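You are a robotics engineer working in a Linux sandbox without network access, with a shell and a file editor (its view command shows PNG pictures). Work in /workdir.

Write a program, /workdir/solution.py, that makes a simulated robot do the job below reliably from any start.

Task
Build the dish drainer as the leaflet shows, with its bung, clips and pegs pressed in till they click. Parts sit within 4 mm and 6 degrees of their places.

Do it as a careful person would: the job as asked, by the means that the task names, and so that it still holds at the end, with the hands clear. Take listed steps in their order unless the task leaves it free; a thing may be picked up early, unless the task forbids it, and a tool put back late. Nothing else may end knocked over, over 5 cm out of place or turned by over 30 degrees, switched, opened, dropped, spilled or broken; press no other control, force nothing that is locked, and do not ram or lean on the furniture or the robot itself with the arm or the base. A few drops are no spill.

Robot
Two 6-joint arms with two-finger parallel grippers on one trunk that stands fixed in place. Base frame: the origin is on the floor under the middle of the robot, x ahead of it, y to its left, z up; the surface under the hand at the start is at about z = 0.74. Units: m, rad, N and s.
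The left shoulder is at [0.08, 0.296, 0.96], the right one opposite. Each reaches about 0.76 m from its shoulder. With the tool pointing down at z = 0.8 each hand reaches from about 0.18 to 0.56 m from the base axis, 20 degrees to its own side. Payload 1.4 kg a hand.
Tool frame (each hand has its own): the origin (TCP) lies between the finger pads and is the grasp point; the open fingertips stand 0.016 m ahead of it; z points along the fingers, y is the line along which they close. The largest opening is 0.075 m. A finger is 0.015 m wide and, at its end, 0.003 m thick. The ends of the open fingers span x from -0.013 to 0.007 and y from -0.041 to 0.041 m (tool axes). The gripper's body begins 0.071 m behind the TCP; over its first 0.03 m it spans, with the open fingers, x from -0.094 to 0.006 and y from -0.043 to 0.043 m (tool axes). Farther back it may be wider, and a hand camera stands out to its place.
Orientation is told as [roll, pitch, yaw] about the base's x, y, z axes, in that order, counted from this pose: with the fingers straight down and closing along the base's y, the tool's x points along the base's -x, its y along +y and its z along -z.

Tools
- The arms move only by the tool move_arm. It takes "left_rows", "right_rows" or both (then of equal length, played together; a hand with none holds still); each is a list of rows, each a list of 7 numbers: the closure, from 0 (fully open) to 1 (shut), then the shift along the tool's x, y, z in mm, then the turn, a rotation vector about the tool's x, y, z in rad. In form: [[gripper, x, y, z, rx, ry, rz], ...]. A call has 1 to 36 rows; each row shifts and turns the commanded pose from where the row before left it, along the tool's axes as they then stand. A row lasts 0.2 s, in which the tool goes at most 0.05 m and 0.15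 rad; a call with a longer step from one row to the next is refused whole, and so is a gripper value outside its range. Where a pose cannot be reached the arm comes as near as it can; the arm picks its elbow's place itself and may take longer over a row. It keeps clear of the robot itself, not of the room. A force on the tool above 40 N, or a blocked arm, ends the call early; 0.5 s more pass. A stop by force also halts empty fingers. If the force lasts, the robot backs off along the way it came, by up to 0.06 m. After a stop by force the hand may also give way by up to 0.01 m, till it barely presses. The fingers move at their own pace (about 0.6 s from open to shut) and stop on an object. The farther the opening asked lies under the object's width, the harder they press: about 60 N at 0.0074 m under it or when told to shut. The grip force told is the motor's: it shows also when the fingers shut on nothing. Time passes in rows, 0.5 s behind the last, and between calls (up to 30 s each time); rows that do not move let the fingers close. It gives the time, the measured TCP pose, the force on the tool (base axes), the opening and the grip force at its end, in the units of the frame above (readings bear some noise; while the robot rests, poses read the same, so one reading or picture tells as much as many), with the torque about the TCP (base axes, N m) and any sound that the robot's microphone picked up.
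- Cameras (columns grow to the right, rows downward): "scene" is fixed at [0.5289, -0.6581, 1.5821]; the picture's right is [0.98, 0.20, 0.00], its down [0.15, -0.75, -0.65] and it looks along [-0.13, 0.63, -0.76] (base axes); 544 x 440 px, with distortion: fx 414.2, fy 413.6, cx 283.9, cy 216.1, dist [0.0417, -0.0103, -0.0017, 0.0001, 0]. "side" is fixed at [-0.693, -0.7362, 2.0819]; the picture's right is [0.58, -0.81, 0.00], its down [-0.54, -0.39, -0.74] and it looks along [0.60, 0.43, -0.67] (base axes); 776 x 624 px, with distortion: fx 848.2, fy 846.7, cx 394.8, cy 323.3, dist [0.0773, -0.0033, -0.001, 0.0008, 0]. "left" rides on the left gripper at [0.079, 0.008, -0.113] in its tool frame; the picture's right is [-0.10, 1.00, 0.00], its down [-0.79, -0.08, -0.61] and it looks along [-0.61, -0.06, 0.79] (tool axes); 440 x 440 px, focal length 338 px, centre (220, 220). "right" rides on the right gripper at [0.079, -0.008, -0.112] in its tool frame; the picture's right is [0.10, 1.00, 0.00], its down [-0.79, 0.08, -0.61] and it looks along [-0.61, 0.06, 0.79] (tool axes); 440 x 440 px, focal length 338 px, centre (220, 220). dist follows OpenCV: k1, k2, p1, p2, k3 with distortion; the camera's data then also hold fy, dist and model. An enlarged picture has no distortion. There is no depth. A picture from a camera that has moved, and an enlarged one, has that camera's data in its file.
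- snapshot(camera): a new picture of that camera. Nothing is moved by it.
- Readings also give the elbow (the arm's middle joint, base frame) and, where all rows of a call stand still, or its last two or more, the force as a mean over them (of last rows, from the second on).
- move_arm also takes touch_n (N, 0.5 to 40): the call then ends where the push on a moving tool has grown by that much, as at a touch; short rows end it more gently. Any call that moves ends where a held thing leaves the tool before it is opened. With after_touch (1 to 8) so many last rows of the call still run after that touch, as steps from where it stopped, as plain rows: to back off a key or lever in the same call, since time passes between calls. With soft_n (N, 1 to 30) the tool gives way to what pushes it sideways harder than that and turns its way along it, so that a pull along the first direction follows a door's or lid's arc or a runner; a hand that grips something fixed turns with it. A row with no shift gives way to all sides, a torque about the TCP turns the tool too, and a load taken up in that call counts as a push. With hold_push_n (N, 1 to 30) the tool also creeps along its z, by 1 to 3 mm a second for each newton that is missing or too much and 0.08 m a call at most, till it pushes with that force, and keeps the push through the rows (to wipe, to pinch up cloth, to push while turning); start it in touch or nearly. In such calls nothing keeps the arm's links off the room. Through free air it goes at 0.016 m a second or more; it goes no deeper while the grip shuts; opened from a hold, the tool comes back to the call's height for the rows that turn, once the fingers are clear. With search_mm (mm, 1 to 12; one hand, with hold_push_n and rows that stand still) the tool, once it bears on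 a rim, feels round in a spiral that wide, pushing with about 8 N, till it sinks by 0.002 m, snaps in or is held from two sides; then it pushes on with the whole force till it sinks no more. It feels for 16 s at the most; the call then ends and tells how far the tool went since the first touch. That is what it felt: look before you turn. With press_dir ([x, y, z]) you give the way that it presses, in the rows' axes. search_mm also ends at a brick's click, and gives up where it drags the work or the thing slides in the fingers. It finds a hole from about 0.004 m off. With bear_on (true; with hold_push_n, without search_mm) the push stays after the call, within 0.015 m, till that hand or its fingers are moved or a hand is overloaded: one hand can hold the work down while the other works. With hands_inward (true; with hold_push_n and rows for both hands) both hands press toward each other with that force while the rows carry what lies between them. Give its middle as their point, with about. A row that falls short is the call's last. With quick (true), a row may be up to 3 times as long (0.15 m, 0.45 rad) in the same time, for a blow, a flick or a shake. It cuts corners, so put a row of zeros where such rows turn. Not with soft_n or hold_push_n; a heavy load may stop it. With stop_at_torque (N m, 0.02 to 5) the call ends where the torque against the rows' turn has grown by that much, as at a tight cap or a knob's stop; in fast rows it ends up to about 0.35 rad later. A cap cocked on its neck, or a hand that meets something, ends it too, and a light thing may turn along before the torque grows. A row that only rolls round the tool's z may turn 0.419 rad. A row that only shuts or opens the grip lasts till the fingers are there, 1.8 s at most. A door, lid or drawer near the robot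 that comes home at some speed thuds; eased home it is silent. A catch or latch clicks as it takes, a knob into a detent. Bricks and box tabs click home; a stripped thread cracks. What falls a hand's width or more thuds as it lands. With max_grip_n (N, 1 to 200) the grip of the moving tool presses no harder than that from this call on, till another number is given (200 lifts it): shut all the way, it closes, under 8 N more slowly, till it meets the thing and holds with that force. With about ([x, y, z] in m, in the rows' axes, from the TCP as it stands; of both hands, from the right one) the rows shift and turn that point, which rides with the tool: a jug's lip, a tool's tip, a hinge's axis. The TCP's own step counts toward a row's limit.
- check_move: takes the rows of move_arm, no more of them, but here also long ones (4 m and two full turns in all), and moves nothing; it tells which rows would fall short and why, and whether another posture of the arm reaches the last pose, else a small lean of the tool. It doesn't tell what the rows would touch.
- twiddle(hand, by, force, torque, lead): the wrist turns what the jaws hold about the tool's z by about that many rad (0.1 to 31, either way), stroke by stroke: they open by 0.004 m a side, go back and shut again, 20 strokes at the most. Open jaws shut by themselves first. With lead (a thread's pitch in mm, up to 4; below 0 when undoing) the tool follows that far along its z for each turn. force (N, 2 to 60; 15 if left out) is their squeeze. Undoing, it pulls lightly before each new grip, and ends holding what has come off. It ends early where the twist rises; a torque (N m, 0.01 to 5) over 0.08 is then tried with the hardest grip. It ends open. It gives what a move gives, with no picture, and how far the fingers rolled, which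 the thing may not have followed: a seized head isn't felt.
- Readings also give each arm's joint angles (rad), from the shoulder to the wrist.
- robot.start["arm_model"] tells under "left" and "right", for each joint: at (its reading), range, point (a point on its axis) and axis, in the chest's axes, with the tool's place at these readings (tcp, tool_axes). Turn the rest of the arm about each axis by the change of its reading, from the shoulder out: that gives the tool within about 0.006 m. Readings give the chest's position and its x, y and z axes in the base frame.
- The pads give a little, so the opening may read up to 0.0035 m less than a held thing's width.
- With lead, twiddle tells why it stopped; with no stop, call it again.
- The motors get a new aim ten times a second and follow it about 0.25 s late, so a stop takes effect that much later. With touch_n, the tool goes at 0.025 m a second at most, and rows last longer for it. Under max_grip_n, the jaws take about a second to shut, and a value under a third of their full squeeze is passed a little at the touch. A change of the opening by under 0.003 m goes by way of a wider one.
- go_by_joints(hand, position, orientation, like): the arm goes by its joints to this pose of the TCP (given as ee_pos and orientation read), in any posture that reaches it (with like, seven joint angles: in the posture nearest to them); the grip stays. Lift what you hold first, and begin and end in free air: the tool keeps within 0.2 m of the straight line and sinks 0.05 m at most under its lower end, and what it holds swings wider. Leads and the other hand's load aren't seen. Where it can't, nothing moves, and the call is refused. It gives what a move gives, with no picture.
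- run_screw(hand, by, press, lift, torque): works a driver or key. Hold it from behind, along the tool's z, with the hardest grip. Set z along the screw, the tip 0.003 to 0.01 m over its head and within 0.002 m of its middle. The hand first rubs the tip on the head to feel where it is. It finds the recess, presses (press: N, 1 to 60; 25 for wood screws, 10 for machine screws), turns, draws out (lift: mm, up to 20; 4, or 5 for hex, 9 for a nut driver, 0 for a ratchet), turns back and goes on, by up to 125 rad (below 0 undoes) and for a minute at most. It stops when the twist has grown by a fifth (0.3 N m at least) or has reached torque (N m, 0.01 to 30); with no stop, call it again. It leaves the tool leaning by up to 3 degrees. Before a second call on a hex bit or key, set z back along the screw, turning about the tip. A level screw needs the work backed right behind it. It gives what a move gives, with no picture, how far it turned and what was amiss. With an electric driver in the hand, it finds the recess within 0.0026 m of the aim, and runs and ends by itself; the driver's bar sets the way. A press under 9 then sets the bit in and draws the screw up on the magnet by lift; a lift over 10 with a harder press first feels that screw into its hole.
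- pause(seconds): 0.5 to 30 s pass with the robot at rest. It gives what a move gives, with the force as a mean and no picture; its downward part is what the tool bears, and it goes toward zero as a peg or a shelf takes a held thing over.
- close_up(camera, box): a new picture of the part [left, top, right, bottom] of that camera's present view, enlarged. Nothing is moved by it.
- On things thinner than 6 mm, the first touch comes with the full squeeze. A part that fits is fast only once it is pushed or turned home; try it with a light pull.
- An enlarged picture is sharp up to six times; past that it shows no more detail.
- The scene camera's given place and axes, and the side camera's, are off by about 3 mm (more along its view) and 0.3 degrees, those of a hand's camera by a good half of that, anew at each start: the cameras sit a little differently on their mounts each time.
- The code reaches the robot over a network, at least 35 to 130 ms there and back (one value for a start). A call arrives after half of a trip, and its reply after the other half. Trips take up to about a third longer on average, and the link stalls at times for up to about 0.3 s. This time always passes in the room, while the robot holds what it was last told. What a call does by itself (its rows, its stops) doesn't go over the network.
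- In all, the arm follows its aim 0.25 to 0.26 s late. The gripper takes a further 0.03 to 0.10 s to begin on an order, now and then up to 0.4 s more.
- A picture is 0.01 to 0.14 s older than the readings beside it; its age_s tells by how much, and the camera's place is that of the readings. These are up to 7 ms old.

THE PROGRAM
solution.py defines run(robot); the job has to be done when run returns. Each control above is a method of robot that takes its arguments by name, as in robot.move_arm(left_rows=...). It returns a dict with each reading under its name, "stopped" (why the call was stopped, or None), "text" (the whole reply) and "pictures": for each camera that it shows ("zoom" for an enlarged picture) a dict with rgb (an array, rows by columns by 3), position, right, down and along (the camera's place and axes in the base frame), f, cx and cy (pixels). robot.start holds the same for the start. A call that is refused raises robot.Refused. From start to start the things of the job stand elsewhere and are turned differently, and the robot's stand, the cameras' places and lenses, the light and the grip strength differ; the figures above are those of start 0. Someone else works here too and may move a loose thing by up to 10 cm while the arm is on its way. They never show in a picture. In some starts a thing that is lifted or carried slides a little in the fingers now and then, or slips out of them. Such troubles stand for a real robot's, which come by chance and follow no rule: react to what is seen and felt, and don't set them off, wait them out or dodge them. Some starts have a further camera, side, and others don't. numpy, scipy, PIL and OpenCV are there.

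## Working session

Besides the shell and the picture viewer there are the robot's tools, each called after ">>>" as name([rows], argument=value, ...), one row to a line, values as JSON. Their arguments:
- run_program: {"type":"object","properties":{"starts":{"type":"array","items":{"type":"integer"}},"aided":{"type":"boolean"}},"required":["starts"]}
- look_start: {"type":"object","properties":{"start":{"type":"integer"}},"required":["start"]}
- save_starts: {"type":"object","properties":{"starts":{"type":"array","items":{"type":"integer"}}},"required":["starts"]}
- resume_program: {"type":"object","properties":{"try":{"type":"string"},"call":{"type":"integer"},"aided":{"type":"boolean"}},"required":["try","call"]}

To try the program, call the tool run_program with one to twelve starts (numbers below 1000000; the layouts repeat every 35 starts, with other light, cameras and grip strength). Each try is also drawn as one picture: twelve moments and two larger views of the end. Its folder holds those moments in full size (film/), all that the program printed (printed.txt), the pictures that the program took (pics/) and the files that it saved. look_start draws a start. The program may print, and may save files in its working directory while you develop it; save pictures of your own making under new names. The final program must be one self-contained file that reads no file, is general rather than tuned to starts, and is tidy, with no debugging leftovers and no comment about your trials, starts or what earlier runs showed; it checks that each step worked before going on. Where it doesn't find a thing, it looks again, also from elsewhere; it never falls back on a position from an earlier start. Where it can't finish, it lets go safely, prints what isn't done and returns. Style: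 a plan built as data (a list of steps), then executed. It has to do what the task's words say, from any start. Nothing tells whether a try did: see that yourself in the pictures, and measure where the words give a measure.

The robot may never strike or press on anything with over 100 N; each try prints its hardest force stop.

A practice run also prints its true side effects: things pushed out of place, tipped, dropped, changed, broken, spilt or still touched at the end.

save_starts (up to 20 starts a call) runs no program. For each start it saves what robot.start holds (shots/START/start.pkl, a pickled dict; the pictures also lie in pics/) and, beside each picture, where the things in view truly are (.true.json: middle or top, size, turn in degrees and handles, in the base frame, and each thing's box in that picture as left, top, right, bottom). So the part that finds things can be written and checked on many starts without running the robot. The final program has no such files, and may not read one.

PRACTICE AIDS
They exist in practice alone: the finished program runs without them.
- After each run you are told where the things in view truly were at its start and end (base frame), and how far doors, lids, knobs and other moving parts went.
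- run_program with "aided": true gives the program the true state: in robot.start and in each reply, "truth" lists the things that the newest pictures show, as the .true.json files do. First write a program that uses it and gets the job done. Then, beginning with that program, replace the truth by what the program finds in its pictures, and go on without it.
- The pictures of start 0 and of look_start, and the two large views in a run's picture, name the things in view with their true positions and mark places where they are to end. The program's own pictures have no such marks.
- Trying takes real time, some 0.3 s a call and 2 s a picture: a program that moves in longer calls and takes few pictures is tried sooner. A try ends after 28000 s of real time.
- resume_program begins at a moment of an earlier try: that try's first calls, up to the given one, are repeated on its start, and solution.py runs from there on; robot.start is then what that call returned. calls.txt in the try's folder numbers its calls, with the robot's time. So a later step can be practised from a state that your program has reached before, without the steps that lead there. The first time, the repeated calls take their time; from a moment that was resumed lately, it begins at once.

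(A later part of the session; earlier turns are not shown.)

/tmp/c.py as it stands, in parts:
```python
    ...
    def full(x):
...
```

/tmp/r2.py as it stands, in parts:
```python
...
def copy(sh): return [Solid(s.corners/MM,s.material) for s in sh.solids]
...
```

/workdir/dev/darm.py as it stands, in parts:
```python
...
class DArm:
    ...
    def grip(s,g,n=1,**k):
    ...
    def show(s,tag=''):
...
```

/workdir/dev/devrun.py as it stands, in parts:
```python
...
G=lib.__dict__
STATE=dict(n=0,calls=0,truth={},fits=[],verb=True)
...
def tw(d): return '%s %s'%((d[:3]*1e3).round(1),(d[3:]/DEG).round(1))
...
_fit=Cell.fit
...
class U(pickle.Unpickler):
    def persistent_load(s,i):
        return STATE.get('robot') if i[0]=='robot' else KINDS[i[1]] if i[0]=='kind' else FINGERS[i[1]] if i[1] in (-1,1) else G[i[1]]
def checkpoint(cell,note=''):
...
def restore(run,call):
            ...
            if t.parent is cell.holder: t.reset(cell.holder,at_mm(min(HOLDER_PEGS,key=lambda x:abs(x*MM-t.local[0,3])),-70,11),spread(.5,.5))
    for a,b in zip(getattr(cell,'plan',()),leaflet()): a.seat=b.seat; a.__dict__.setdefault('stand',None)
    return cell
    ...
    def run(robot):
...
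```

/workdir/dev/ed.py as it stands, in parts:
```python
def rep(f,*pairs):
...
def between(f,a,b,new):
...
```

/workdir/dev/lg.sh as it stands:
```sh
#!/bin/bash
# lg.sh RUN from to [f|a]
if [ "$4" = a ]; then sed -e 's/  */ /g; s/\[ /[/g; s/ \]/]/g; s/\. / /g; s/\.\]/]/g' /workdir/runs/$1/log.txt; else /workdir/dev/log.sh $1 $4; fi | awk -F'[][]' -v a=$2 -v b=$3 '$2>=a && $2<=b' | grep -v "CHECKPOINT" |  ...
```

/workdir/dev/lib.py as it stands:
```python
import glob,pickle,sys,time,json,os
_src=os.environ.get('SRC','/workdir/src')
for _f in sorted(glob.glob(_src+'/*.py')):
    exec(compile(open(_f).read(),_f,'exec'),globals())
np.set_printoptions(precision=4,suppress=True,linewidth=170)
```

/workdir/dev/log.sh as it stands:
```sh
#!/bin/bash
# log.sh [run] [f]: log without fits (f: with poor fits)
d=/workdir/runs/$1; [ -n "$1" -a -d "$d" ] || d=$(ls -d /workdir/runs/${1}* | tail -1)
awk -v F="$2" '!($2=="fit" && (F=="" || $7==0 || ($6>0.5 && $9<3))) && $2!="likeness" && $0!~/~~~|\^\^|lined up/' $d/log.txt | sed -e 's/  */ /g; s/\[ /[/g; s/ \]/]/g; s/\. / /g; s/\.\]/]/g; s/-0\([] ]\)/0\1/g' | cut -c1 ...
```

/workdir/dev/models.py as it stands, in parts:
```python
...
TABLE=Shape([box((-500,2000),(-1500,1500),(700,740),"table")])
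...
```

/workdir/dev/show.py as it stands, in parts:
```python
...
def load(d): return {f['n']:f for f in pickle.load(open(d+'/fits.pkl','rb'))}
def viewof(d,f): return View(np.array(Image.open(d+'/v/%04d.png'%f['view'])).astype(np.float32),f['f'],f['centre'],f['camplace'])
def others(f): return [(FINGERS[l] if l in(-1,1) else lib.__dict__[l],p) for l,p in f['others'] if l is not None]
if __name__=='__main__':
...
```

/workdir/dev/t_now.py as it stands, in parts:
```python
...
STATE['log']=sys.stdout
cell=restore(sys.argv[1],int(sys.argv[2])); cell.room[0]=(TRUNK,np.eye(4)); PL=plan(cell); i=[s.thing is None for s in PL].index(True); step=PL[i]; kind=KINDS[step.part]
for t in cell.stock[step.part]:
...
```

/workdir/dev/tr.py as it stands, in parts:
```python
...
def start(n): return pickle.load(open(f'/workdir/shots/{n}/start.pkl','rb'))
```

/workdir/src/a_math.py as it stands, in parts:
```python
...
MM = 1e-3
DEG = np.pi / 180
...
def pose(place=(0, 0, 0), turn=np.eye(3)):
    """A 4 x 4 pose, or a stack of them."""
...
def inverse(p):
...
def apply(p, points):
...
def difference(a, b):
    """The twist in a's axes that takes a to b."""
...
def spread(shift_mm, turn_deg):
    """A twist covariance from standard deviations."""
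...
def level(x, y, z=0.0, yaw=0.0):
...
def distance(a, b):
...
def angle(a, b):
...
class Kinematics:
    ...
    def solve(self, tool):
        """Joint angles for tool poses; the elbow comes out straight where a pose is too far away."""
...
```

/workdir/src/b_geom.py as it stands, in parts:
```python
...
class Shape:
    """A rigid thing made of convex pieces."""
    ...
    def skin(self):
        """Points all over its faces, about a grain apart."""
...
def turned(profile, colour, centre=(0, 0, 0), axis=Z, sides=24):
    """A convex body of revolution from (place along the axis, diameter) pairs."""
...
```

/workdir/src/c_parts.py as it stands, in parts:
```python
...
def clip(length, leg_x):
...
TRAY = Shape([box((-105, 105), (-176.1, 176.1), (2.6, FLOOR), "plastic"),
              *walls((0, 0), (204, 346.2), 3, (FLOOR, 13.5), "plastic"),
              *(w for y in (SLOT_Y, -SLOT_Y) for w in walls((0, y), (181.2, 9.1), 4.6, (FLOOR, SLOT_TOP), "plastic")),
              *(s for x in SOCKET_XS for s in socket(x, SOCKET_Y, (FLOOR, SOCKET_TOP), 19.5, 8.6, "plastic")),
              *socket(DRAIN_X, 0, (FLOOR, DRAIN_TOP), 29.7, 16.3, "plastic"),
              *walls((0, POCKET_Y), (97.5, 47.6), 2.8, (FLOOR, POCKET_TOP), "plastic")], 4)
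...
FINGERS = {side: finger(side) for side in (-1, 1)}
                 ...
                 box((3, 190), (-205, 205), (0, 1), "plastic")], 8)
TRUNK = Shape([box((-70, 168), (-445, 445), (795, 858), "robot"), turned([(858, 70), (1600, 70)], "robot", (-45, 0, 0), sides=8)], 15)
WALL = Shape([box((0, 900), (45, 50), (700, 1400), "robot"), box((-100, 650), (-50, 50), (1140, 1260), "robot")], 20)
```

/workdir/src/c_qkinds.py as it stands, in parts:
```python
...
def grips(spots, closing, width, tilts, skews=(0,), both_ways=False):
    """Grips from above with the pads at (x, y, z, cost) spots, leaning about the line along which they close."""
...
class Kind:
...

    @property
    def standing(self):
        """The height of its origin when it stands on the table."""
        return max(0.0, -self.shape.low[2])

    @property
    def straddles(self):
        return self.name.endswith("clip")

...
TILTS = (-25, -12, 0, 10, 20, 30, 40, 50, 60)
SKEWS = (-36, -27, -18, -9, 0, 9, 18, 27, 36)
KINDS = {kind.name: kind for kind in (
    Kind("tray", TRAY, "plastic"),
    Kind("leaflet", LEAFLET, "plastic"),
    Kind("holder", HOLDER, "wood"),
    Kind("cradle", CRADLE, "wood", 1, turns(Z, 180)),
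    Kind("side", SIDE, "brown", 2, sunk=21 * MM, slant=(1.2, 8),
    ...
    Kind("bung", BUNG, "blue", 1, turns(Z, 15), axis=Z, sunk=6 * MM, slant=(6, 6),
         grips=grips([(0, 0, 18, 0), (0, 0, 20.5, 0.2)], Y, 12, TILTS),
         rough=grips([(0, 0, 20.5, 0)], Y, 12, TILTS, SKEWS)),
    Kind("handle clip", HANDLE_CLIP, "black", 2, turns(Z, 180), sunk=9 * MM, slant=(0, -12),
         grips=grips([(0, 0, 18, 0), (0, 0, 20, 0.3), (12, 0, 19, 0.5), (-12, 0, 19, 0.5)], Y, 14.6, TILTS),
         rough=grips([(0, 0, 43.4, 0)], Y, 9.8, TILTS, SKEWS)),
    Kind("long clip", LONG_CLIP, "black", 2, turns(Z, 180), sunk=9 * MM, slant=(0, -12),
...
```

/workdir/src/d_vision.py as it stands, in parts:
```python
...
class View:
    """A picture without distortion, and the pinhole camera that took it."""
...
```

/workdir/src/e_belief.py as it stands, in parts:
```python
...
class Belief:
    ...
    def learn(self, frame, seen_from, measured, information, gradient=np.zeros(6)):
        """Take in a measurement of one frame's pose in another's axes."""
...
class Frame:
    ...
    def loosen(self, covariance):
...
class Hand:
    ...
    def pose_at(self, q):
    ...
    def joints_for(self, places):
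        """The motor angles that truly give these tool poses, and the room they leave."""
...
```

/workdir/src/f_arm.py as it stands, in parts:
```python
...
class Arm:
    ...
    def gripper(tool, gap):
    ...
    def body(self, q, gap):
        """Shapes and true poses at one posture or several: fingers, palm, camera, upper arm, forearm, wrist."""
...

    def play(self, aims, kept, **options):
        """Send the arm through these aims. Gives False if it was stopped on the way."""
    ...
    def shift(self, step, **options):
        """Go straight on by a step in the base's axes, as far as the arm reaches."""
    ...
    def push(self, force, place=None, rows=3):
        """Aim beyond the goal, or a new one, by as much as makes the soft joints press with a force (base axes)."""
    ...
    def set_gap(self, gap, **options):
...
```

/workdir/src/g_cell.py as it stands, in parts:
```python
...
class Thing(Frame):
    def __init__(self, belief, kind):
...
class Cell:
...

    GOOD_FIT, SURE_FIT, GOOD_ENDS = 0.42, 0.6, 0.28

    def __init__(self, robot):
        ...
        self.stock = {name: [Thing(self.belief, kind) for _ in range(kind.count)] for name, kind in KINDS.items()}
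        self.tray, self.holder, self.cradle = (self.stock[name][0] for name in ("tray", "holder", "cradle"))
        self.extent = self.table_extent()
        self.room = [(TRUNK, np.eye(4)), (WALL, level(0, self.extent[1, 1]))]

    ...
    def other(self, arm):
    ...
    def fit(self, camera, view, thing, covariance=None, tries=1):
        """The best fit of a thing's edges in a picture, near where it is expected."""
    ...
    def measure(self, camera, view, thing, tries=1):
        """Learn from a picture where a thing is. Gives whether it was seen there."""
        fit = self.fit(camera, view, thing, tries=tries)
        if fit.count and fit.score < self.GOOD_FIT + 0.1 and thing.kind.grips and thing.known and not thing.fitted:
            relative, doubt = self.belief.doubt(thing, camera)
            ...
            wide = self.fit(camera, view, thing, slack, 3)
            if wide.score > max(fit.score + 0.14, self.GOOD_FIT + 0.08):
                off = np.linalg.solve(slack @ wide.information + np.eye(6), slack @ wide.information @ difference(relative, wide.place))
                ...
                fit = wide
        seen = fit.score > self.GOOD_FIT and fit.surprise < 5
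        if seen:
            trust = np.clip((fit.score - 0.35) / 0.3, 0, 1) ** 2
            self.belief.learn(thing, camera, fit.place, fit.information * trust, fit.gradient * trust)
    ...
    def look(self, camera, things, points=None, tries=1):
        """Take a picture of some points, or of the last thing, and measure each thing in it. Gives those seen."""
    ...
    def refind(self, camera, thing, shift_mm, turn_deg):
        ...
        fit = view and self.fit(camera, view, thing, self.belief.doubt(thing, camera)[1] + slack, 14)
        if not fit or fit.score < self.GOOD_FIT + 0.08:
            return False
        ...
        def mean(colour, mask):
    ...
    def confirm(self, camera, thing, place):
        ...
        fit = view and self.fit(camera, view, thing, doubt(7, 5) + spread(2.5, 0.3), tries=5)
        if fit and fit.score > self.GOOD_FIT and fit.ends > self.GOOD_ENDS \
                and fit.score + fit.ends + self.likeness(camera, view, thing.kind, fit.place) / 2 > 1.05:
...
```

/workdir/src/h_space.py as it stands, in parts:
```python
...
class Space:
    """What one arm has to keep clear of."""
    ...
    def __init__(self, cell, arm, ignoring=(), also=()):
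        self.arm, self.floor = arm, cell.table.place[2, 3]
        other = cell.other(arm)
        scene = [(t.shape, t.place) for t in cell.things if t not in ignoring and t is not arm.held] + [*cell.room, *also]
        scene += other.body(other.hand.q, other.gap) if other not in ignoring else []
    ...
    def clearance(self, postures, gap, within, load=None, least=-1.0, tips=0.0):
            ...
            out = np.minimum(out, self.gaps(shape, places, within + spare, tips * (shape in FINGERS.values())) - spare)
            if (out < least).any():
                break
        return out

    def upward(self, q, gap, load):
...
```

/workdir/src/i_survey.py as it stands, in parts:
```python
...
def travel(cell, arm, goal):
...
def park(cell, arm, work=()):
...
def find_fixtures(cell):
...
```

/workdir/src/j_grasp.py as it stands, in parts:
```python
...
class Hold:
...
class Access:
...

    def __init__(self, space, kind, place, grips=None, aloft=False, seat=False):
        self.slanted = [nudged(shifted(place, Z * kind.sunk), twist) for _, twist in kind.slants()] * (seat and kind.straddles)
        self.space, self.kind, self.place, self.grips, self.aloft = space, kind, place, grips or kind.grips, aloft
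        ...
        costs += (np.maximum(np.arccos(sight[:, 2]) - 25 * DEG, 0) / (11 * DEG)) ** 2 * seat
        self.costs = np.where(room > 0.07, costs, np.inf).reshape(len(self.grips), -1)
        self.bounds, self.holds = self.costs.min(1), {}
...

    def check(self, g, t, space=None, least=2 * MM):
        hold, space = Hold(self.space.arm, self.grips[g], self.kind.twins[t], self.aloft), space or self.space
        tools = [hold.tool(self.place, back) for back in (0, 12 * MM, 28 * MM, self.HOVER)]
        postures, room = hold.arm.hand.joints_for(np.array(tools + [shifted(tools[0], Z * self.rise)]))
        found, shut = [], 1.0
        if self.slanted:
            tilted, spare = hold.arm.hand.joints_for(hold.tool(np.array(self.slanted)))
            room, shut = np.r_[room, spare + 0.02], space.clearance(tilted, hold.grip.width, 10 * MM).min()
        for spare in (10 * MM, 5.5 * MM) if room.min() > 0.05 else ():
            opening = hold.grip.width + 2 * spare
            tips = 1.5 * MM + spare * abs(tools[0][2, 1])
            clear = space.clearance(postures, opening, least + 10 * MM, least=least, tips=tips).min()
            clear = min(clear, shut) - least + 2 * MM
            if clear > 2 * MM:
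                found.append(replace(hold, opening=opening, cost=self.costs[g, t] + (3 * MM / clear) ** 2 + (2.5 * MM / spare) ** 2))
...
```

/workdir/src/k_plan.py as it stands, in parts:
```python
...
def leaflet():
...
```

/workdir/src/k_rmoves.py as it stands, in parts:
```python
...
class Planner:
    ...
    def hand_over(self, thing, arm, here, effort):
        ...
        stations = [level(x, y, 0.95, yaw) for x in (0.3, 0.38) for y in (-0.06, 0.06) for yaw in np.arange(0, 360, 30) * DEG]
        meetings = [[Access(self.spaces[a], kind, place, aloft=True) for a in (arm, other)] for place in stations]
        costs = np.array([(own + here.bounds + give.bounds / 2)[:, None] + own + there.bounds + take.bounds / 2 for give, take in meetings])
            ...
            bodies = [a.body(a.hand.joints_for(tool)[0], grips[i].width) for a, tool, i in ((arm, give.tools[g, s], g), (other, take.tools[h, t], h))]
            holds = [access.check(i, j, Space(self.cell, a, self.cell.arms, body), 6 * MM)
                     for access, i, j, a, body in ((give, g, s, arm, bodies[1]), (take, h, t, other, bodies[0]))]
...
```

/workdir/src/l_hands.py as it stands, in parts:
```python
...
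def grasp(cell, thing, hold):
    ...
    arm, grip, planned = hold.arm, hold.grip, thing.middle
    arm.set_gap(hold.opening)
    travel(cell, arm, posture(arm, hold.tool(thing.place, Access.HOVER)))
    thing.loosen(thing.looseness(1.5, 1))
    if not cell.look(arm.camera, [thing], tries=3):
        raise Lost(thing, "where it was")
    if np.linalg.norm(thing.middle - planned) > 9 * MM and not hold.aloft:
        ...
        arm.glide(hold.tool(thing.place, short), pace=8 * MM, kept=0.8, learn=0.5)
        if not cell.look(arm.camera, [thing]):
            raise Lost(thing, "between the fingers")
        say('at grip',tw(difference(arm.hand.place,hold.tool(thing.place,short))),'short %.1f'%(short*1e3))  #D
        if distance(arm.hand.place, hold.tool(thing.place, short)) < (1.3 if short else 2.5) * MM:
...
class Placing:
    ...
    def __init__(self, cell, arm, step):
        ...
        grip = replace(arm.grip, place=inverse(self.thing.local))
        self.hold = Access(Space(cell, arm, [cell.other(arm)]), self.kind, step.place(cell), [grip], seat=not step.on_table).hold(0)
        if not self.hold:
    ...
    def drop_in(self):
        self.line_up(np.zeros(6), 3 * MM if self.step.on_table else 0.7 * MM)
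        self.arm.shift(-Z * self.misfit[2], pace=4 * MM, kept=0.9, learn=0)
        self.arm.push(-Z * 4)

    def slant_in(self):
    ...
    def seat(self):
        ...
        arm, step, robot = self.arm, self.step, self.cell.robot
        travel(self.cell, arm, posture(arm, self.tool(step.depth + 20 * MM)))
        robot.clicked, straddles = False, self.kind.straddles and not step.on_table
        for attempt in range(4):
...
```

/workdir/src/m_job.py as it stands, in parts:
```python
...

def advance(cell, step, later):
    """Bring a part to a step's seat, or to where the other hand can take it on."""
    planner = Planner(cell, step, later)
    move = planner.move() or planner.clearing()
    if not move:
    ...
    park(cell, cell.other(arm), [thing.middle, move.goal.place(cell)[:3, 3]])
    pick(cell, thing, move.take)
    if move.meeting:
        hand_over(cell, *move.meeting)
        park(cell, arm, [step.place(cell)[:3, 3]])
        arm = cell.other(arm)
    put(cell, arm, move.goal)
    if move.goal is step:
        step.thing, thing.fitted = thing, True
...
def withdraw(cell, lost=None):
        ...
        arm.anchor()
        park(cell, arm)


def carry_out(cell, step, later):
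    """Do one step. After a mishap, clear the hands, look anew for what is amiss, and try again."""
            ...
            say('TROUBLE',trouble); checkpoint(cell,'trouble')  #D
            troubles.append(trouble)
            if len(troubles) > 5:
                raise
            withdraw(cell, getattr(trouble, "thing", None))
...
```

View /workdir/pics/m.png

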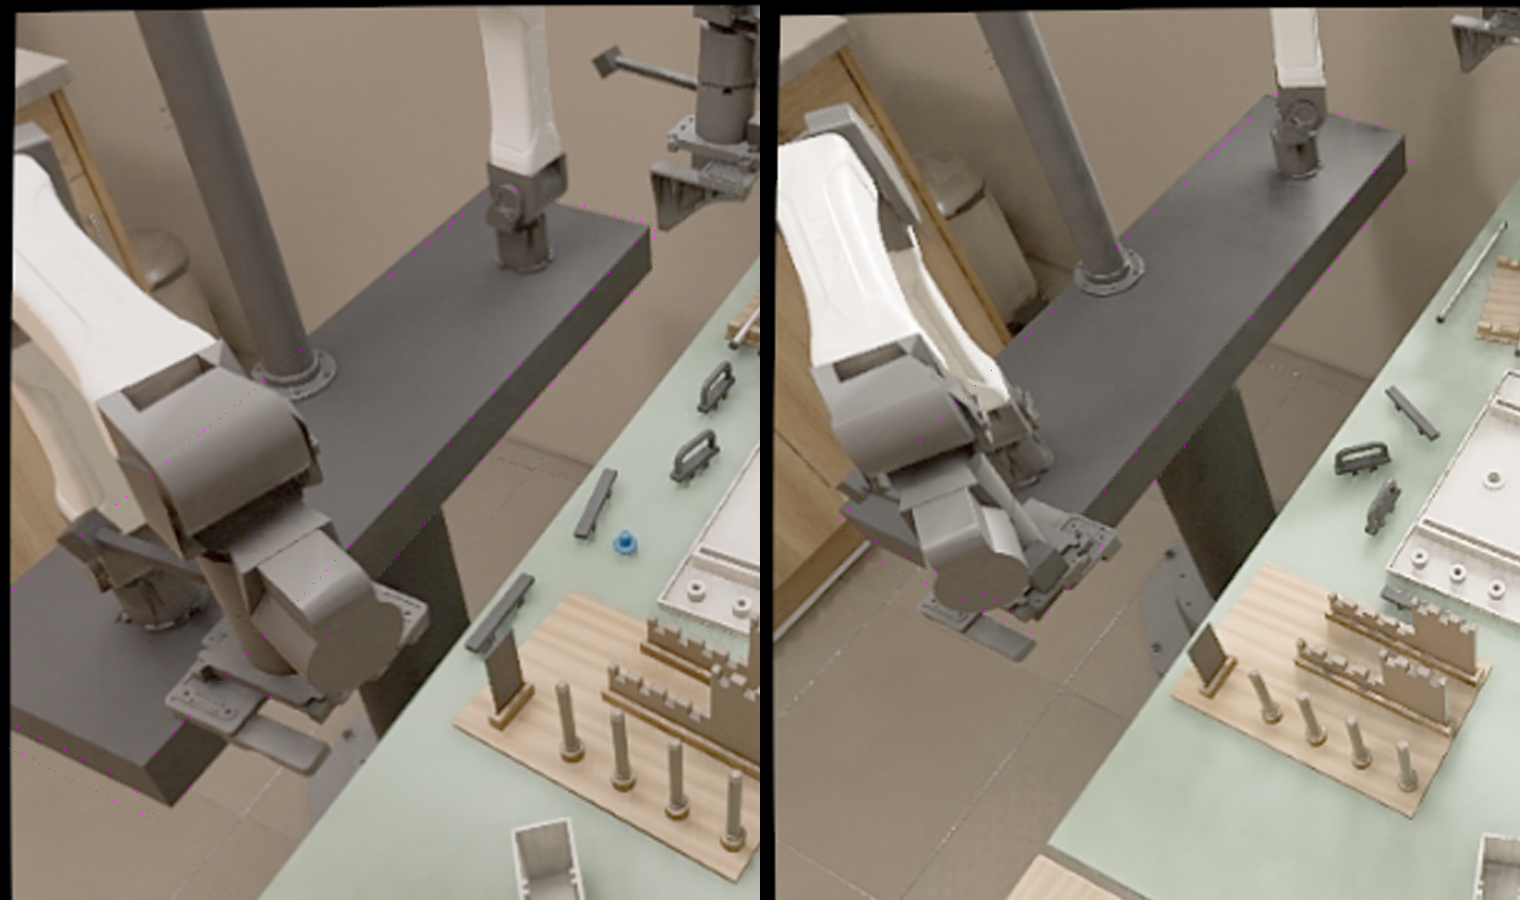

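```bash
cd /workdir/dev; cat > t_trunk.py <<'E'
from devrun import *
from models import draw,save
STATE['log']=sys.stdout
data=[]
for n in (1,2,3,6,8,17,18,22):
    d='026_start%d'%n; call=int(sorted(glob.glob('/workdir/runs/%s/ck*'%d))[0][-8:-4]); cell=restore(d,call); S=pickle.load(open('/workdir/shots/%d/start.pkl'%n,'rb'))
    T={}
    for j in glob.glob('/workdir/shots/%d/**/*.true.json'%n,recursive=True):
        J=json.load(open(j)); J=J['things'] if isinstance(J,dict) else J
        for t in J: T[tuple(t['centre'])]=t['name']
    A,B=[],[]
    for name in ('long clip','handle clip','bung','rod','side','pot'):
        for t in cell.stock[name]:
            if t.known and not t.fitted:
                c=min((np.array(c) for c in T if name in T[c]),key=lambda c:np.linalg.norm(c-t.middle))
                if np.linalg.norm(c-t.middle)<.02: A.append(t.middle); B.append(c)
    A,B=np.array(A),np.array(B); a,b=A[:,0]+1j*A[:,1],B[:,0]+1j*B[:,1]
    yaw=np.angle(((b-b.mean())*(a-a.mean()).conj()).sum()); s=b.mean()-a.mean()*np.exp(1j*yaw)
    W=level(s.real,s.imag,0,yaw); print(n,(W[:2,3]*1e3).round(1),'%.2f'%(yaw/DEG),'scale %.4f'%(abs(b-b.mean()).sum()/abs(a-a.mean()).sum()))
    for cam in cell.cameras:
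        if cam.name not in S['pictures']: continue
        v=View.of(S['pictures'][cam.name]); v.place=W@cam.place; back=inverse(v.place)
        oth=[(sh,back@p) for a in cell.arms for sh,p in a.body(a.kinematics.solve(pose(S[a.name+'_ee_pos'],Rotation.from_euler('xyz',S[a.name+'_orientation']).as_matrix()@FINGERS_DOWN)),.075)]
        data.append((n,cam.name,v,back,oth+[(TABLE,back@level(0,0,0))]))
def score(p,cov=spread(.7,.05),show=False):
    sh=Shape([box(p[0:2],(-p[2],p[2]),p[3:5],'black')]); F=[Fit(v,[(sh,b)]+o,cov) for _,_,v,b,o in data]
    if show:
        for f,(n,c,v,b,o) in zip(F,data): print(n,c,'%.2f'%f.score,tw(difference(b,f.place)))
    return np.mean([f.score for f in F])
p=np.array([-62.,162,440,797,857]); best=score(p)
for step in (4,2,1):
    for _ in range(2):
        for i in range(5):
            for s in (-step,step):
                q=p.copy(); q[i]+=s; r=score(q)
                if r>best: p,best=q,r
    print(p,best)
score(p,spread(np.array([6,6,.5]),np.array([.02,.02,.4])),True)
E
python t_trunk.py
```

```text
1 [ 4.5 -1.6] 0.11 scale 0.9986
2 [ 4.4 -0.3] 0.12 scale 0.9999
3 [ 3.  -1.7] 0.05 scale 0.9997
6 [ 7.3 -1.4] -0.05 scale 0.9993
8 [ 5.3 -1.7] 0.02 scale 1.0005
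17 [ 4.7 -1.6] -0.06 scale 0.9987
18 [11.6 -0.7] -0.21 scale 1.0002
22 [ 3.  -0.4] 0.07 scale 0.9996
[-62. 166. 432. 793. 857.] 0.5394558131936612
[-64. 164. 434. 797. 859.] 0.5524752005623854
[-65. 164. 433. 797. 859.] 0.5558288648957153
1 scene 0.56 [ 0.2  0.7 -0. ] [ 0. -0. -0.]
1 side 0.42 [0.5 1.5 0. ] [-0.  0.  0.]
2 scene 0.59 [-0.9  0.3  0.1] [ 0. -0.  0.]
2 side 0.46 [-0.7  0.6 -0.1] [ 0.   0.  -0.1]
3 scene 0.62 [-0.7 -0.2  0. ] [ 0.  0. -0.]
3 side 0.59 [-2.  -1.1  0.1] [ 0.  -0.   0.1]
6 scene 0.62 [ 0.  -0.1  0. ] [ 0.  0. -0.]
6 side 0.45 [-0.1 -0.7 -0. ] [ 0.   0.  -0.1]
8 scene 0.56 [-0.7 -0.5  0.1] [ 0. -0. -0.]
8 side 0.43 [-1.6  0.8  0. ] [-0.  -0.  -0.1]
17 scene 0.59 [-0.2 -1.1  0.1] [ 0. -0.  0.]
17 side 0.56 [-0.5 -0.9  0.1] [ 0.   0.  -0.1]
18 scene 0.67 [-0.  -0.7  0. ] [ 0.  -0.   0.1]
18 side 0.53 [-13.9  -0.6  -0. ] [-0. -0. -0.]
22 scene 0.85 [-0.9 -0.5  0.1] [ 0. -0.  0.]
22 side 0.57 [-0.3 -0.   0. ] [-0.   0.  -0.1]
```

```bash
cd /workdir; dev/lg.sh 026_start18 800 955 | cut -c1-110
```

```text
[801] home? True 0.4 -0.5 [0.4 0 -0.5] [0 0.1 0.1]
[805] left True 0.8 0.1 [0.5 -0.6 0.1] [-0.1 -9.7 0.4]
[805] ===== divider0 left cost 2.2 [0 13 68] lean 9 
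[812] at grip [-1.3 0.2 2.6] [-2.4 0.3 -0.1] short 0.0
[814] at grip [-1.8 -0.4 -0.1] [-0.1 -0.3 0] short 0.0
[815] closed gap 2.0 52.0 [-2.1 0.2 0.1] [0.2 -0.2 0]
[817] in hand [2.2 0 -0.1] [0.1 0.4 0] gap 2.0
[817] TROUBLE no way to seat the divider as it is held
[823] line up [-1.5 -0.3 85.4] [-0.2 0.2 0.3]
[826] line up [-0.3 -0.5 88.4] [-0.3 0.2 0]
[828] down [0.1 -1.9 -1.5] [-0.3 0 0]
[831] home? True 1.0 -0.7 [0.6 -0.7 -0.7] [0 0 0.1]
[835] left True 1.4 -0.3 [0.5 -1.3 -0.4] [-0.3 -0.2 0]
[836] missing []
[836] ===== divider0 left cost 2.4 [0 13 68] lean 0 
[842] at grip [0.3 0.7 0.7] [-0.2 0 -0.1] short 0.0
[843] closed gap 1.9 52.4 [-0.2 0.2 -0.9] [-0.2 -0.2 -0.1]
[845] in hand [0.6 -0.1 0.6] [0 0.5 0] gap 1.9
[852] line up [-0.6 3.2 88.1] [0 -0.2 0.1]
[855] line up [-0.1 1.2 88.3] [0.3 -0.1 -0.1]
[858] line up [-0.3 0.1 87.8] [-0.1 0.2 -0.1]
[860] down [1.8 -16.6 65.9] [-5 -2.4 0.5]
[863] in hand [1.6 -0.1 -0.3] [0.3 0.3 0.2] gap 2.2
[868] line up [2.9 1 88.7] [-4.9 -10.2 0.2]
[871] line up [1.3 -0.7 87.2] [-5.1 -9.9 0]
[873] rest [0.6 -0.2 78.4] [-4.8 -9.8 0]
[874] drawn [-4.6 8.7 76.8] [-3.4 -9.1 0]
[875] righted [-7.5 8.3 70.3] [1.5 1.5 0.3]
[876] down [-0.2 0.5 16.6] [0.4 0.2 0.2]
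[879] in hand [0.7 -0.1 0.8] [0.2 0 0.3] gap 2.2
[884] line up [1.6 -1.4 89.3] [-5.3 -10.3 -0.2]
[886] rest [0 -2 78.1] [-4.8 -9.6 0.2]
[887] drawn [-5.1 9.1 77.7] [-3.5 -9.1 0.3]
[888] righted [-21 8.6 68.7] [1.7 3.9 -0.2]
[889] down [-16.1 2.2 -1.3] [1 3.1 0.1]
[892] home? True 17.2 -0.2 [-17.1 1.3 -0.4] [0.5 2.8 0.1]
[894] in hand [1.1 0 0.4] [0.1 0 0.3] gap 2.2
[899] line up [1.1 -0.4 89.4] [-5.1 -10.1 0.1]
[901] rest [0.7 -1.3 78.8] [-4.8 -9.9 0]
[902] drawn [-4.8 9.8 76.6] [-3.3 -9.2 0.3]
[903] righted [-7 8.7 70.5] [1.5 1.6 0.3]
[904] down [0 1.2 16.6] [0.1 0 0.3]
[907] in hand [1 0 0.5] [0.1 0.3 0.3] gap 2.2
[907] TROUBLE the divider does not go in
[914] line up [-1 -2.1 88] [-0.2 -0.2 0.4]
[917] line up [-0.9 0.1 87.5] [0.2 0 0.1]
[919] down [0.2 -1.1 -1.3] [0.2 -0.1 0.1]
[922] home? True 0.2 -0.4 [-0.1 -0.1 -0.7] [0.8 0 0.1]
[926] left True 1.7 0.2 [0.5 1.6 -0.1] [0.9 7 0.5]
[927] missing []
[927] ===== divider0 left cost 2.6 [0 0 94] lean 33 
[933] at grip [-1.8 0.1 -0.8] [0.2 0 -0.1] short 0.0
[934] closed gap 37.6 51.6 [-1.5 -0.1 -1] [0 0 0]
[936] in hand [2.1 0 1] [0.1 -0.3 -0.1] gap 37.6
[942] line up [0.5 3.1 88.5] [0.2 0 0.4]
[945] line up [0.1 0.4 87.8] [-0.3 0 0]
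[947] down [-0.8 -1.4 -0.9] [0 0.2 -0.1]
[950] home? True 2.6 0.6 [-2.5 -0.2 0.5] [0 1.5 0.2]
[954] left True 1.3 0.4 [1.3 -0.2 0.4] [-0.1 -0.6 0]
[955] UNDONE []
[955] real time 2325 cpu 135
```

```bash
cd /workdir; cat > /tmp/e.py <<'E'
import sys; sys.path.insert(0,'/workdir/dev')
from ed import *
rep('src/c_parts.py',
'''TRUNK = Shape([box((-70, 168), (-445, 445), (795, 858), "robot"), turned([(858, 70), (1600, 70)], "robot", (-45, 0, 0), sides=8)], 15)''',
'''BEAM = Shape([box((-65, 164.5), (-433, 433), (797, 859), "black")], 7)
POSTS = Shape([turned([(859, 70), (1600, 70)], "robot", (-45, 0, 0), sides=8),
               *(turned([(859, 116), (965, 116)], "robot", (60, y, 0), sides=12) for y in (-300, 300))], 15)''')
rep('src/c_qkinds.py',
'''    Kind("tray", TRAY, "plastic"),
''','''    Kind("beam", BEAM, "black"),
    Kind("tray", TRAY, "plastic"),
''',
'''    @property
    def straddles(self):''','''    @property
    def good_fit(self):
        """The share of its outline that has to show in a picture; steel mirrors what lies round it."""
        return 0.3 if self.colour == "steel" else 0.42

    @property
    def straddles(self):''',
'''         grips=grips([(0, 0, 18, 0), (0, 0, 20.5, 0.2)], Y, 12, TILTS),
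         rough=grips([(0, 0, 20.5, 0)], Y, 12, TILTS, SKEWS)),''',
'''         grips=grips([(0, 0, 19, 0)], Y, 12, TILTS[1:4]) + grips([(0, 0, 21.5, 0.2)], Y, 12, TILTS),
         rough=grips([(0, 0, 21.5, 0)], Y, 12, TILTS, SKEWS)),''',
'''         rough=grips([(0, 0, 43.4, 0)], Y, 9.8, TILTS, SKEWS)),''',
'''         rough=grips([(0, 0, 43.4, 0), (-22, 0, 42, 0.4), (22, 0, 42, 0.4), (-29, 0, 32, 0.7), (29, 0, 32, 0.7)], Y, 9.8, TILTS[::2], SKEWS)),''')
rep('src/f_arm.py',
'''    def play(self, aims''','''    def leeway(self, postures, gap, within):
        """How near the gripper comes to the robot's own body as the robot reckons it, from the motors' angles."""
        links = self.kinematics.links(postures)
        tools = links[-1] @ self.kinematics.tool
        if tools[:, 0, 3].min() > 0.36:
            return np.full(len(postures), within)
        points = np.vstack([apply(place, shape.skin[::int(0.02 / shape.grain)]) for shape, place in self.gripper(np.eye(4), gap)])
        pairs = (BEAM, tools, 0), (POSTS, tools, 0), (self.limbs[0][1], inverse(links[1]) @ tools, 5 * MM)
        return np.min([shape.distance(apply(places, points).reshape(-1, 3), within + spare).reshape(len(tools), -1).min(1) - spare
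                       for shape, places, spare in pairs], 0)

    def play(self, aims''')
rep('src/h_space.py',
'''            if (out < least).any():
                break
        return out
''','''            if (out < least).any():
                return out
        return np.minimum(out, self.arm.leeway(postures, gap, within))
''')
rep('src/g_cell.py',
'''    GOOD_FIT, SURE_FIT, GOOD_ENDS = 0.42, 0.6, 0.28''','''    SURE_FIT, GOOD_ENDS = 0.6, 0.28''',
'''        self.tray, self.holder, self.cradle = (self.stock[name][0] for name in ("tray", "holder", "cradle"))
''','''        self.beam, self.tray, self.holder, self.cradle = (self.stock[name][0] for name in ("beam", "tray", "holder", "cradle"))
        self.beam.loosen(spread(0.5, 0.03))
        self.beam.known, self.mishaps = True, []
''',
'''[(TRUNK, np.eye(4)), (WALL''','''[(POSTS, np.eye(4)), (WALL''',
'''        fit = self.fit(camera, view, thing, tries=tries)
        if fit.count and fit.score < self.GOOD_FIT + 0.1 and''','''        fit, good = self.fit(camera, view, thing, tries=tries), thing.kind.good_fit
        if fit.count and fit.score < good + 0.1 and''',
'''max(fit.score + 0.14, self.GOOD_FIT + 0.08)''','''max(fit.score + 0.14, good + 0.08)''',
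'''        seen = fit.score > self.GOOD_FIT and fit.surprise < 5''','''        seen = fit.score > good and fit.surprise < 5''',
'''np.clip((fit.score - 0.35) / 0.3, 0, 1)''','''np.clip((fit.score - good + 0.07) / 0.3, 0, 1)''',
'''fit.score < self.GOOD_FIT + 0.08:''','''fit.score < thing.kind.good_fit + 0.08:''',
'''if fit and fit.score > self.GOOD_FIT and fit.ends''','''if fit and fit.score > thing.kind.good_fit and fit.ends''')
rep('src/i_survey.py',
'''        park(cell, arm)
    find_fixtures(cell)
''','''        park(cell, arm)
    cell.look(cell.cameras[0], [cell.beam])
    find_fixtures(cell)
''')
rep('src/h_space.py',
'''        self.arm, self.floor = arm, cell.table.place[2, 3]
''','''        self.arm, self.floor = arm, cell.table.place[2, 3]
        self.mishaps = [tool for unlucky, tool in cell.mishaps if unlucky is arm]
''')
rep('src/j_grasp.py',
'''        self.costs = np.where(room > 0.07''','''        for tool in space.mishaps:
            costs += 4 * np.exp(-(distance(tools, tool) / (15 * MM)) ** 2 - (angle(tools, tool) / (15 * DEG)) ** 2)
        self.costs = np.where(room > 0.07''',
'''    def __init__(self, space, kind, place, grips=None, aloft=False, seat=False):
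''','''    def __init__(self, space, kind, place, grips=None, aloft=False, seat=False, least=2 * MM):
        self.least = least
''',
'''    def check(self, g, t, space=None, least=2 * MM):
        hold, space = Hold(self.space.arm, self.grips[g], self.kind.twins[t], self.aloft), space or self.space
''','''    def check(self, g, t, space=None):
        hold, space, least = Hold(self.space.arm, self.grips[g], self.kind.twins[t], self.aloft), space or self.space, self.least
''',
'''        found, shut = [], 1.0
        if self.slanted:
            tilted, spare = hold.arm.hand.joints_for(hold.tool(np.array(self.slanted)))
            room, shut = np.r_[room, spare + 0.02], space.clearance(tilted, hold.grip.width, 10 * MM).min()
        for spare in (10 * MM, 5.5 * MM) if room.min() > 0.05 else ():
''','''        found, holding = [], postures[:1]
        if self.slanted:
            tilted, spare = hold.arm.hand.joints_for(hold.tool(np.array(self.slanted)))
            room, holding = np.r_[room, spare + 0.02], np.r_[holding, tilted]
        for spare in (10 * MM, 5.5 * MM) if room.min() > 0.025 + 12 * min(least, 2 * MM) else ():
''',
'''            clear = min(clear, shut) - least + 2 * MM
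''','''            if clear > least:
                clear = min(clear, space.clearance(holding, hold.grip.width, least + 10 * MM, tips=tips).min())
            clear += 2 * MM - least
''',
'''        self.costs = np.where(room > 0.07, costs''','''        self.costs = np.where(room > 0.04 + 15 * min(least, 2 * MM), costs''')
rep('src/k_rmoves.py',
'''[Access(self.spaces[a], kind, place, aloft=True) for a''','''[Access(self.spaces[a], kind, place, aloft=True, least=6 * MM) for a''',
'''Space(self.cell, a, self.cell.arms, body), 6 * MM)''','''Space(self.cell, a, self.cell.arms, body))''')
rep('src/l_hands.py',
'''        if not cell.look(arm.camera, [thing]):
            raise Lost(thing, "between the fingers")
''','''        cell.look(arm.camera, [thing], tries=3)
''',
'''[grip], seat=not step.on_table).hold(0)''','''[grip],
                           seat=not step.on_table, least=-MM).hold(0)''',
'''        self.arm.shift(-Z * self.misfit[2], pace=4 * MM, kept=0.9, learn=0)
        self.arm.push(-Z * 4)
''','''        if self.step.depth > 15 * MM:
            self.arm.shift(-Z * (self.misfit[2] - self.step.depth + 10 * MM), pace=4 * MM, kept=0.9, learn=0)
            if self.misfit[2] > self.step.depth - 4 * MM:
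                return
        self.arm.shift(-Z * (self.arm.hand.pose_at(self.arm.goal) - self.tool(0))[2, 3], pace=4 * MM, kept=0.9, learn=0)
        self.arm.push(-Z * 4)
''')
rep('src/m_job.py',
'''    pick(cell, thing, move.take)
    if move.meeting:
        hand_over(cell, *move.meeting)
        park(cell, arm, [step.place(cell)[:3, 3]])
        arm = cell.other(arm)
    put(cell, arm, move.goal)
''','''    with remembered(cell, arm, move.take.tool(thing.place)):
        pick(cell, thing, move.take)
    if move.meeting:
        place, give, take = move.meeting
        with remembered(cell, take.arm, take.tool(place)):
            hand_over(cell, place, give, take)
        park(cell, arm, [step.place(cell)[:3, 3]])
        arm = take.arm
    with remembered(cell, arm, *move.goal.place(cell) @ thing.kind.twins @ arm.grip.place):
        put(cell, arm, move.goal)
''',
'''def advance(''','''@contextmanager
def remembered(cell, arm, *tools):
    """Note where an arm had trouble, so that the next plan takes another way if there is one."""
    try:
        yield
    except Trouble:
        cell.mishaps.append((arm, np.array(tools)))
        raise


def advance(''')
rep('src/j_grasp.py','''        for tool in space.mishaps:
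            costs += 4 * np.exp(-(distance(tools, tool) / (15 * MM)) ** 2 - (angle(tools, tool) / (15 * DEG)) ** 2)
''','''        for unlucky in space.mishaps:
            if distance(unlucky[0], place) < 0.15:
                apart = [(distance(tools, tool) / (15 * MM)) ** 2 + (angle(tools, tool) / (15 * DEG)) ** 2 for tool in unlucky]
                costs += 4 * np.exp(-np.min(apart, 0))
''')
rep('src/h_space.py','[tool for unlucky, tool in cell.mishaps if unlucky is arm]','[tools for unlucky, tools in cell.mishaps if unlucky is arm]')
rep('dev/devrun.py',"""    for a,b in zip(getattr(cell,'plan',()),leaflet())""","""    if 'beam' not in cell.stock:
        cell.beam=Thing(cell.belief,KINDS['beam']); cell.beam.loosen(spread(.5,.03)); cell.beam.known=True; cell.stock['beam']=[cell.beam]; cell.mishaps=[]; cell.room[0]=(POSTS,np.eye(4))
        if STATE.get('robot'): cell.look(cell.cameras[0],[cell.beam])
        elif 'start' in run:
            v=View.of(pickle.load(open('/workdir/shots/%s/start.pkl'%run.split('start')[1],'rb'))['pictures']['scene']); cam=cell.cameras[0]
            f=_fit(cell,cam,v,cell.beam,spread(np.array([7,3,.5]),.1)); cell.belief.learn(cell.beam,cam,f.place,f.information,f.gradient)
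    for a,b in zip(getattr(cell,'plan',()),leaflet())""",
"""else FINGERS[i[1]] if i[1] in (-1,1) else G[i[1]]""","""else FINGERS[i[1]] if i[1] in (-1,1) else G.get(i[1],POSTS)""")
rep('dev/show.py',"lib.__dict__[l],p)","lib.__dict__.get(l,POSTS),p)")
rep('dev/t_now.py'," cell.room[0]=(TRUNK,np.eye(4));","")
E
python /tmp/e.py; head -25 src/a_math.py; grep -n "def distance\|def angle" -A4 src/a_math.py; grep -n "TRUNK\|GOOD_FIT" src/*
```

```text
import itertools
import re
from dataclasses import dataclass, field, replace
from functools import cached_property

import cv2
import numpy as np
from scipy.spatial import ConvexHull
from scipy.spatial.transform import Rotation

MM = 1e-3
DEG = np.pi / 180
X, Y, Z = np.eye(3)
HANDS = ("left", "right")
FINGERS_DOWN = np.diag([-1.0, 1.0, -1.0])


# ---------------------------------------------------------------- poses

def unit(v):
    return v / np.maximum(np.linalg.norm(v, axis=-1, keepdims=True), 1e-12)


def rot(vector):
    return Rotation.from_rotvec(vector).as_matrix()
89:def distance(a, b):
90-    return np.linalg.norm(a[..., :3, 3] - b[..., :3, 3], axis=-1)
91-
92-
93:def angle(a, b):
94-    return np.arccos(np.clip(((a[..., :3, :3] * b[..., :3, :3]).sum((-1, -2)) - 1) / 2, -1, 1))
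95-
96-
97-def heading(p):
```

```bash
cd /workdir; cat > /tmp/e.py <<'E'
import sys; sys.path.insert(0,'/workdir/dev')
from ed import *
between('src/m_job.py','@contextmanager','def advance(','')
rep('src/m_job.py','''    with remembered(cell, arm, move.take.tool(thing.place)):
        pick(cell, thing, move.take)
    if move.meeting:
        place, give, take = move.meeting
        with remembered(cell, take.arm, take.tool(place)):
            hand_over(cell, place, give, take)
        park(cell, arm, [step.place(cell)[:3, 3]])
        arm = take.arm
    with remembered(cell, arm, *move.goal.place(cell) @ thing.kind.twins @ arm.grip.place):
        put(cell, arm, move.goal)
''','''    pick(cell, thing, move.take)
    if move.meeting:
        hand_over(cell, *move.meeting)
        park(cell, arm, [step.place(cell)[:3, 3]])
        arm = cell.other(arm)
    put(cell, arm, move.goal)
''',
'''            troubles.append(trouble)
''','''            troubles.append(trouble)
            cell.mishaps += [cell.attempt] if cell.attempt else []
''',
'''    planner = Planner(cell, step, later)
''','''    planner, cell.attempt = Planner(cell, step, later), None
''')
rep('src/l_hands.py','''    arm.set_gap(hold.opening)
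    travel(cell, arm, posture(arm, hold.tool(thing.place, Access.HOVER)))
''','''    cell.attempt = arm, hold.tool(thing.place)
    arm.set_gap(hold.opening)
    travel(cell, arm, posture(arm, hold.tool(thing.place, Access.HOVER)))
''',
'''        travel(self.cell, arm, posture(arm, self.tool(step.depth + 20 * MM)))
''','''        self.cell.attempt = arm, self.tool(0)
        travel(self.cell, arm, posture(arm, self.tool(step.depth + 20 * MM)))
''')
rep('src/g_cell.py','''        self.beam.known, self.mishaps = True, []
''','''        self.beam.known = True
        self.attempt, self.mishaps = None, []  # an arm and its tool's pose: the latest hold, and those that went wrong
''')
rep('src/j_grasp.py','''        for unlucky in space.mishaps:
            if distance(unlucky[0], place) < 0.15:
                apart = [(distance(tools, tool) / (15 * MM)) ** 2 + (angle(tools, tool) / (15 * DEG)) ** 2 for tool in unlucky]
                costs += 4 * np.exp(-np.min(apart, 0))
''','''        for tool in space.mishaps:
            costs += 4 * np.exp(-(distance(tools, tool) / (15 * MM)) ** 2 - (angle(tools, tool) / (15 * DEG)) ** 2)
''')
rep('src/h_space.py','[tools for unlucky, tools in cell.mishaps if unlucky is arm]','[tool for unlucky, tool in cell.mishaps if unlucky is arm]')
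rep('dev/devrun.py','cell.mishaps=[];','cell.mishaps=[]; cell.attempt=None;')
E
python /tmp/e.py; cd dev; python t_now.py 026_start1 539;   python t_now.py 026_start6 334; python t_now.py 026_start17 101; grep -a "fit\|like" ../runs/026_start17/log.txt | grep -a -A1 long_clip | cut -c1-110 | head -40
```

```text
handle_clip1 True [182.  67. 764.] 123
none 1.6s
long_clip0 True [189. -98. 748.] 69
none 3.8s
bung0 True [ 185. -259.  752.] 0
none 24.3s
[50]   fit 42 scene long_clip0 0.72 414 sur 0.8 e0.60 [2.6 0.6 0. ] [-0.1 -0.   3. ]
[50]      likeness 0.74
[51]   fit 43 scene long_clip1 0.38 294 sur 3.5 e0.07 [-4.3  9.4 -5. ] [-4.4  2.9  2.4]
[52]   fit 44 scene long_clip1 0.42 500 sur 2.3 e0.00 [0.6 3.9 4.2] [3.7 2.  1.6]
[53]   fit 45 scene long_clip1 0.40 446 sur 4.5 e0.21 [ 16.9 -22.5   7.9] [1.8 1.4 2.8]
[54]   fit 46 scene long_clip1 0.48 416 sur 2.2 e0.03 [-0.2  3.5 -1.9] [8.1 4.6 3.3]
[56]   fit 47 scene long_clip1 0.35 500 sur 3.2 e0.12 [-5.9 -3.  -0.3] [-0.4  0.3  2.1]
[57]   fit 48 scene long_clip1 0.36 500 sur 2.6 e0.07 [18.8 -2.3  0.7] [0.1 0.  2.1]
[58]   fit 49 scene long_clip1 0.47 500 sur 2.2 e0.00 [-7.7  7.4  2.4] [ 5.9 -0.3 -0.2]
[59]   fit 50 scene long_clip1 0.39 297 sur 2.6 e0.00 [10.1 12.4 -9.9] [-3.8 -0.8 -0.8]
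[60]   fit 51 scene rod5 0.39 481 sur 2.3 e0.24 [ 2.8 16.6  0.6] [-0.  -0.   0.1]
--
[78]   fit 61 right long_clip1 0.40 500 sur 2.5 e0.02 [-18.6   4.2   3.1] [ 2.5 -1.1 -1.2]
[79]   fit 62 right long_clip1 0.42 500 sur 1.3 e0.17 [-14.6  -1.2   1.2] [0.8 0.9 1. ]
[92]   fit 63 right bung0 0.00 446 sur 0.0 e0.00 [-2.3 -0.5 -1.4] [-1.  -0.8 -7.1]
```

```bash
cd /workdir/dev; for a in 0 1; do python t_now.py 026_start1 539 $a rough 3; done; for a in 0 1; do python t_now.py 026_start6 334 $a rough 3; done;  python t_now.py 026_start17 101 1 src 5; python t_now.py 026_start17 101 1 rough 5;python t_now.py 026_start17 101 0 rough 3
```

```text
handle_clip1 True [182.  67. 764.] 123
handle_clip1 finite 170
[ 0.  0. 43.] w10 sk27 z [-0.38 -0.25 -0.89] x [-0.5  0.8  0. ] cost 0.8 room 0.76 [6, 5, 17, 20, 20, 20] False
[ 0.  0. 43.] w10 sk36 z [-0.49 -0.32 -0.81] x [-0.5  0.8  0. ] cost 1.4 room 0.70 [6, 5, 20, 20, 20, 20] False
[ 0.  0. 43.] w10 sk9 z [-0.35  0.28 -0.9 ] x [-0.4  0.8  0.4] cost 0.6 room 0.33 [5, 5, 8, 20, 20, 20] False
handle_clip1 True [182.  67. 764.] 123
handle_clip1 finite 229
[ 0.  0. 43.] w10 sk-18 z [-0.6   0.64 -0.48] x [ 0.  -0.6 -0.8] cost 1.3 room 0.46 [6, 5, 20, 9, 20, 20] False
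[ 0.  0. 43.] w10 sk-27 z [-0.64  0.35 -0.68] x [ 0.2 -0.8 -0.6] cost 1.3 room 0.42 [5, 5, 20, 20, 20, 20] False
[ 0.  0. 43.] w10 sk-27 z [-0.66  0.6  -0.45] x [-0.1 -0.6 -0.8] cost 1.7 room 0.42 [5, 5, 20, 8, 20, 20] False
long_clip0 True [189. -98. 748.] 69
long_clip0 finite 107
[ 0.  0. 14.] w15 sk36 z [-0.64 -0.12 -0.76] x [ 0.2  0.9 -0.3] cost 2.8 room 0.01 [6, 6, 20, 20, 20, 20] False
[ 0.  0. 14.] w15 sk27 z [-0.52 -0.16 -0.84] x [ 0.2  0.9 -0.3] cost 1.1 room 0.34 [5, 5, 12, 20, 20, 20] False
[ 0.  0. 14.] w15 sk36 z [-0.65 -0.43 -0.62] x [-0.1  0.9 -0.5] cost 1.7 room 0.60 [2, 2, 7, 1, 20, 20] False
long_clip0 True [189. -98. 748.] 69
long_clip0 finite 96
[-42.   0.  14.] w15 sk-36 z [-0.55  0.21 -0.81] x [-0.4 -0.9  0. ] cost 1.4 room 0.63 [4, 5, 11, 20, 20, 20] False
[ 0.  0. 14.] w15 sk-36 z [-0.39  0.52 -0.76] x [-0.5 -0.8 -0.3] cost 1.5 room 0.67 [6, 6, 14, 1, 20, 20] False
[-42.   0.  14.] w15 sk-27 z [-0.42  0.16 -0.89] x [-0.4 -0.9  0. ] cost 0.9 room 0.74 [4, 0, 4, 10, 20, 20] False
bung0 True [ 185. -259.  752.] 0
bung0 finite 129
[ 0.  0. 22.] w12 sk0 z [-0.18  0.1  -0.98] x [-0.8  0.5  0.2] cost 0.3 room 0.43 [4, 4, 6, 20, 20, 20] False
[ 0.  0. 22.] w12 sk0 z [-0.2   0.05 -0.98] x [-0.9  0.2  0.2] cost 0.2 room 0.47 [4, 4, 15, 5, 20, 20] False
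[ 0.  0. 22.] w12 sk0 z [-0.3   0.3  -0.91] x [-0.6  0.6  0.4] cost 0.3 room 0.54 [3, 3, 6, 20, 20, 20] False
[ 0.  0. 22.] w12 sk0 z [-0.36 -0.21 -0.91] x [-0.8 -0.5  0.4] cost 0.2 room 0.64 [3, 3, 8, 20, 20, 20] False
[ 0.  0. 22.] w12 sk0 z [-0.37  0.21 -0.91] x [-0.8  0.4  0.4] cost 0.2 room 0.61 [3, 3, 8, 20, 20, 11] False
bung0 True [ 185. -259.  752.] 0
bung0 finite 754
[ 0.  0. 22.] w12 sk0 z [-0.18  0.1  -0.98] x [-0.8  0.5  0.2] cost 0.3 room 0.43 [4, 4, 6, 20, 20, 20] False
[ 0.  0. 22.] w12 sk0 z [-0.2   0.05 -0.98] x [-0.9  0.2  0.2] cost 0.2 room 0.47 [4, 4, 15, 5, 20, 20] False
[ 0.  0. 22.] w12 sk0 z [-0.3   0.3  -0.91] x [-0.6  0.6  0.4] cost 0.3 room 0.54 [3, 3, 6, 20, 20, 20] False
[ 0.  0. 22.] w12 sk0 z [-0.36 -0.21 -0.91] x [-0.8 -0.5  0.4] cost 0.2 room 0.64 [3, 3, 8, 20, 20, 20] False
[ 0.  0. 22.] w12 sk0 z [-0.37  0.21 -0.91] x [-0.8  0.4  0.4] cost 0.2 room 0.61 [3, 3, 8, 20, 20, 11] False
bung0 True [ 185. -259.  752.] 0
bung0 finite 458
[ 0.  0. 22.] w12 sk18 z [ 0.   -0.31 -0.95] x [-1. -0. -0.] cost 1.1 room 0.31 [5, 1, 14, 5, 20, 20] False
[ 0.  0. 22.] w12 sk18 z [-0.12 -0.35 -0.93] x [-1.  -0.2  0.2] cost 0.7 room 0.40 [5, 1, 5, 7, 20, 20] False
[ 0.  0. 22.] w12 sk18 z [-0.33 -0.38 -0.86] x [-0.9 -0.1  0.4] cost 1.7 room 0.22 [5, 1, 5, 18, 20, 20] False
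```

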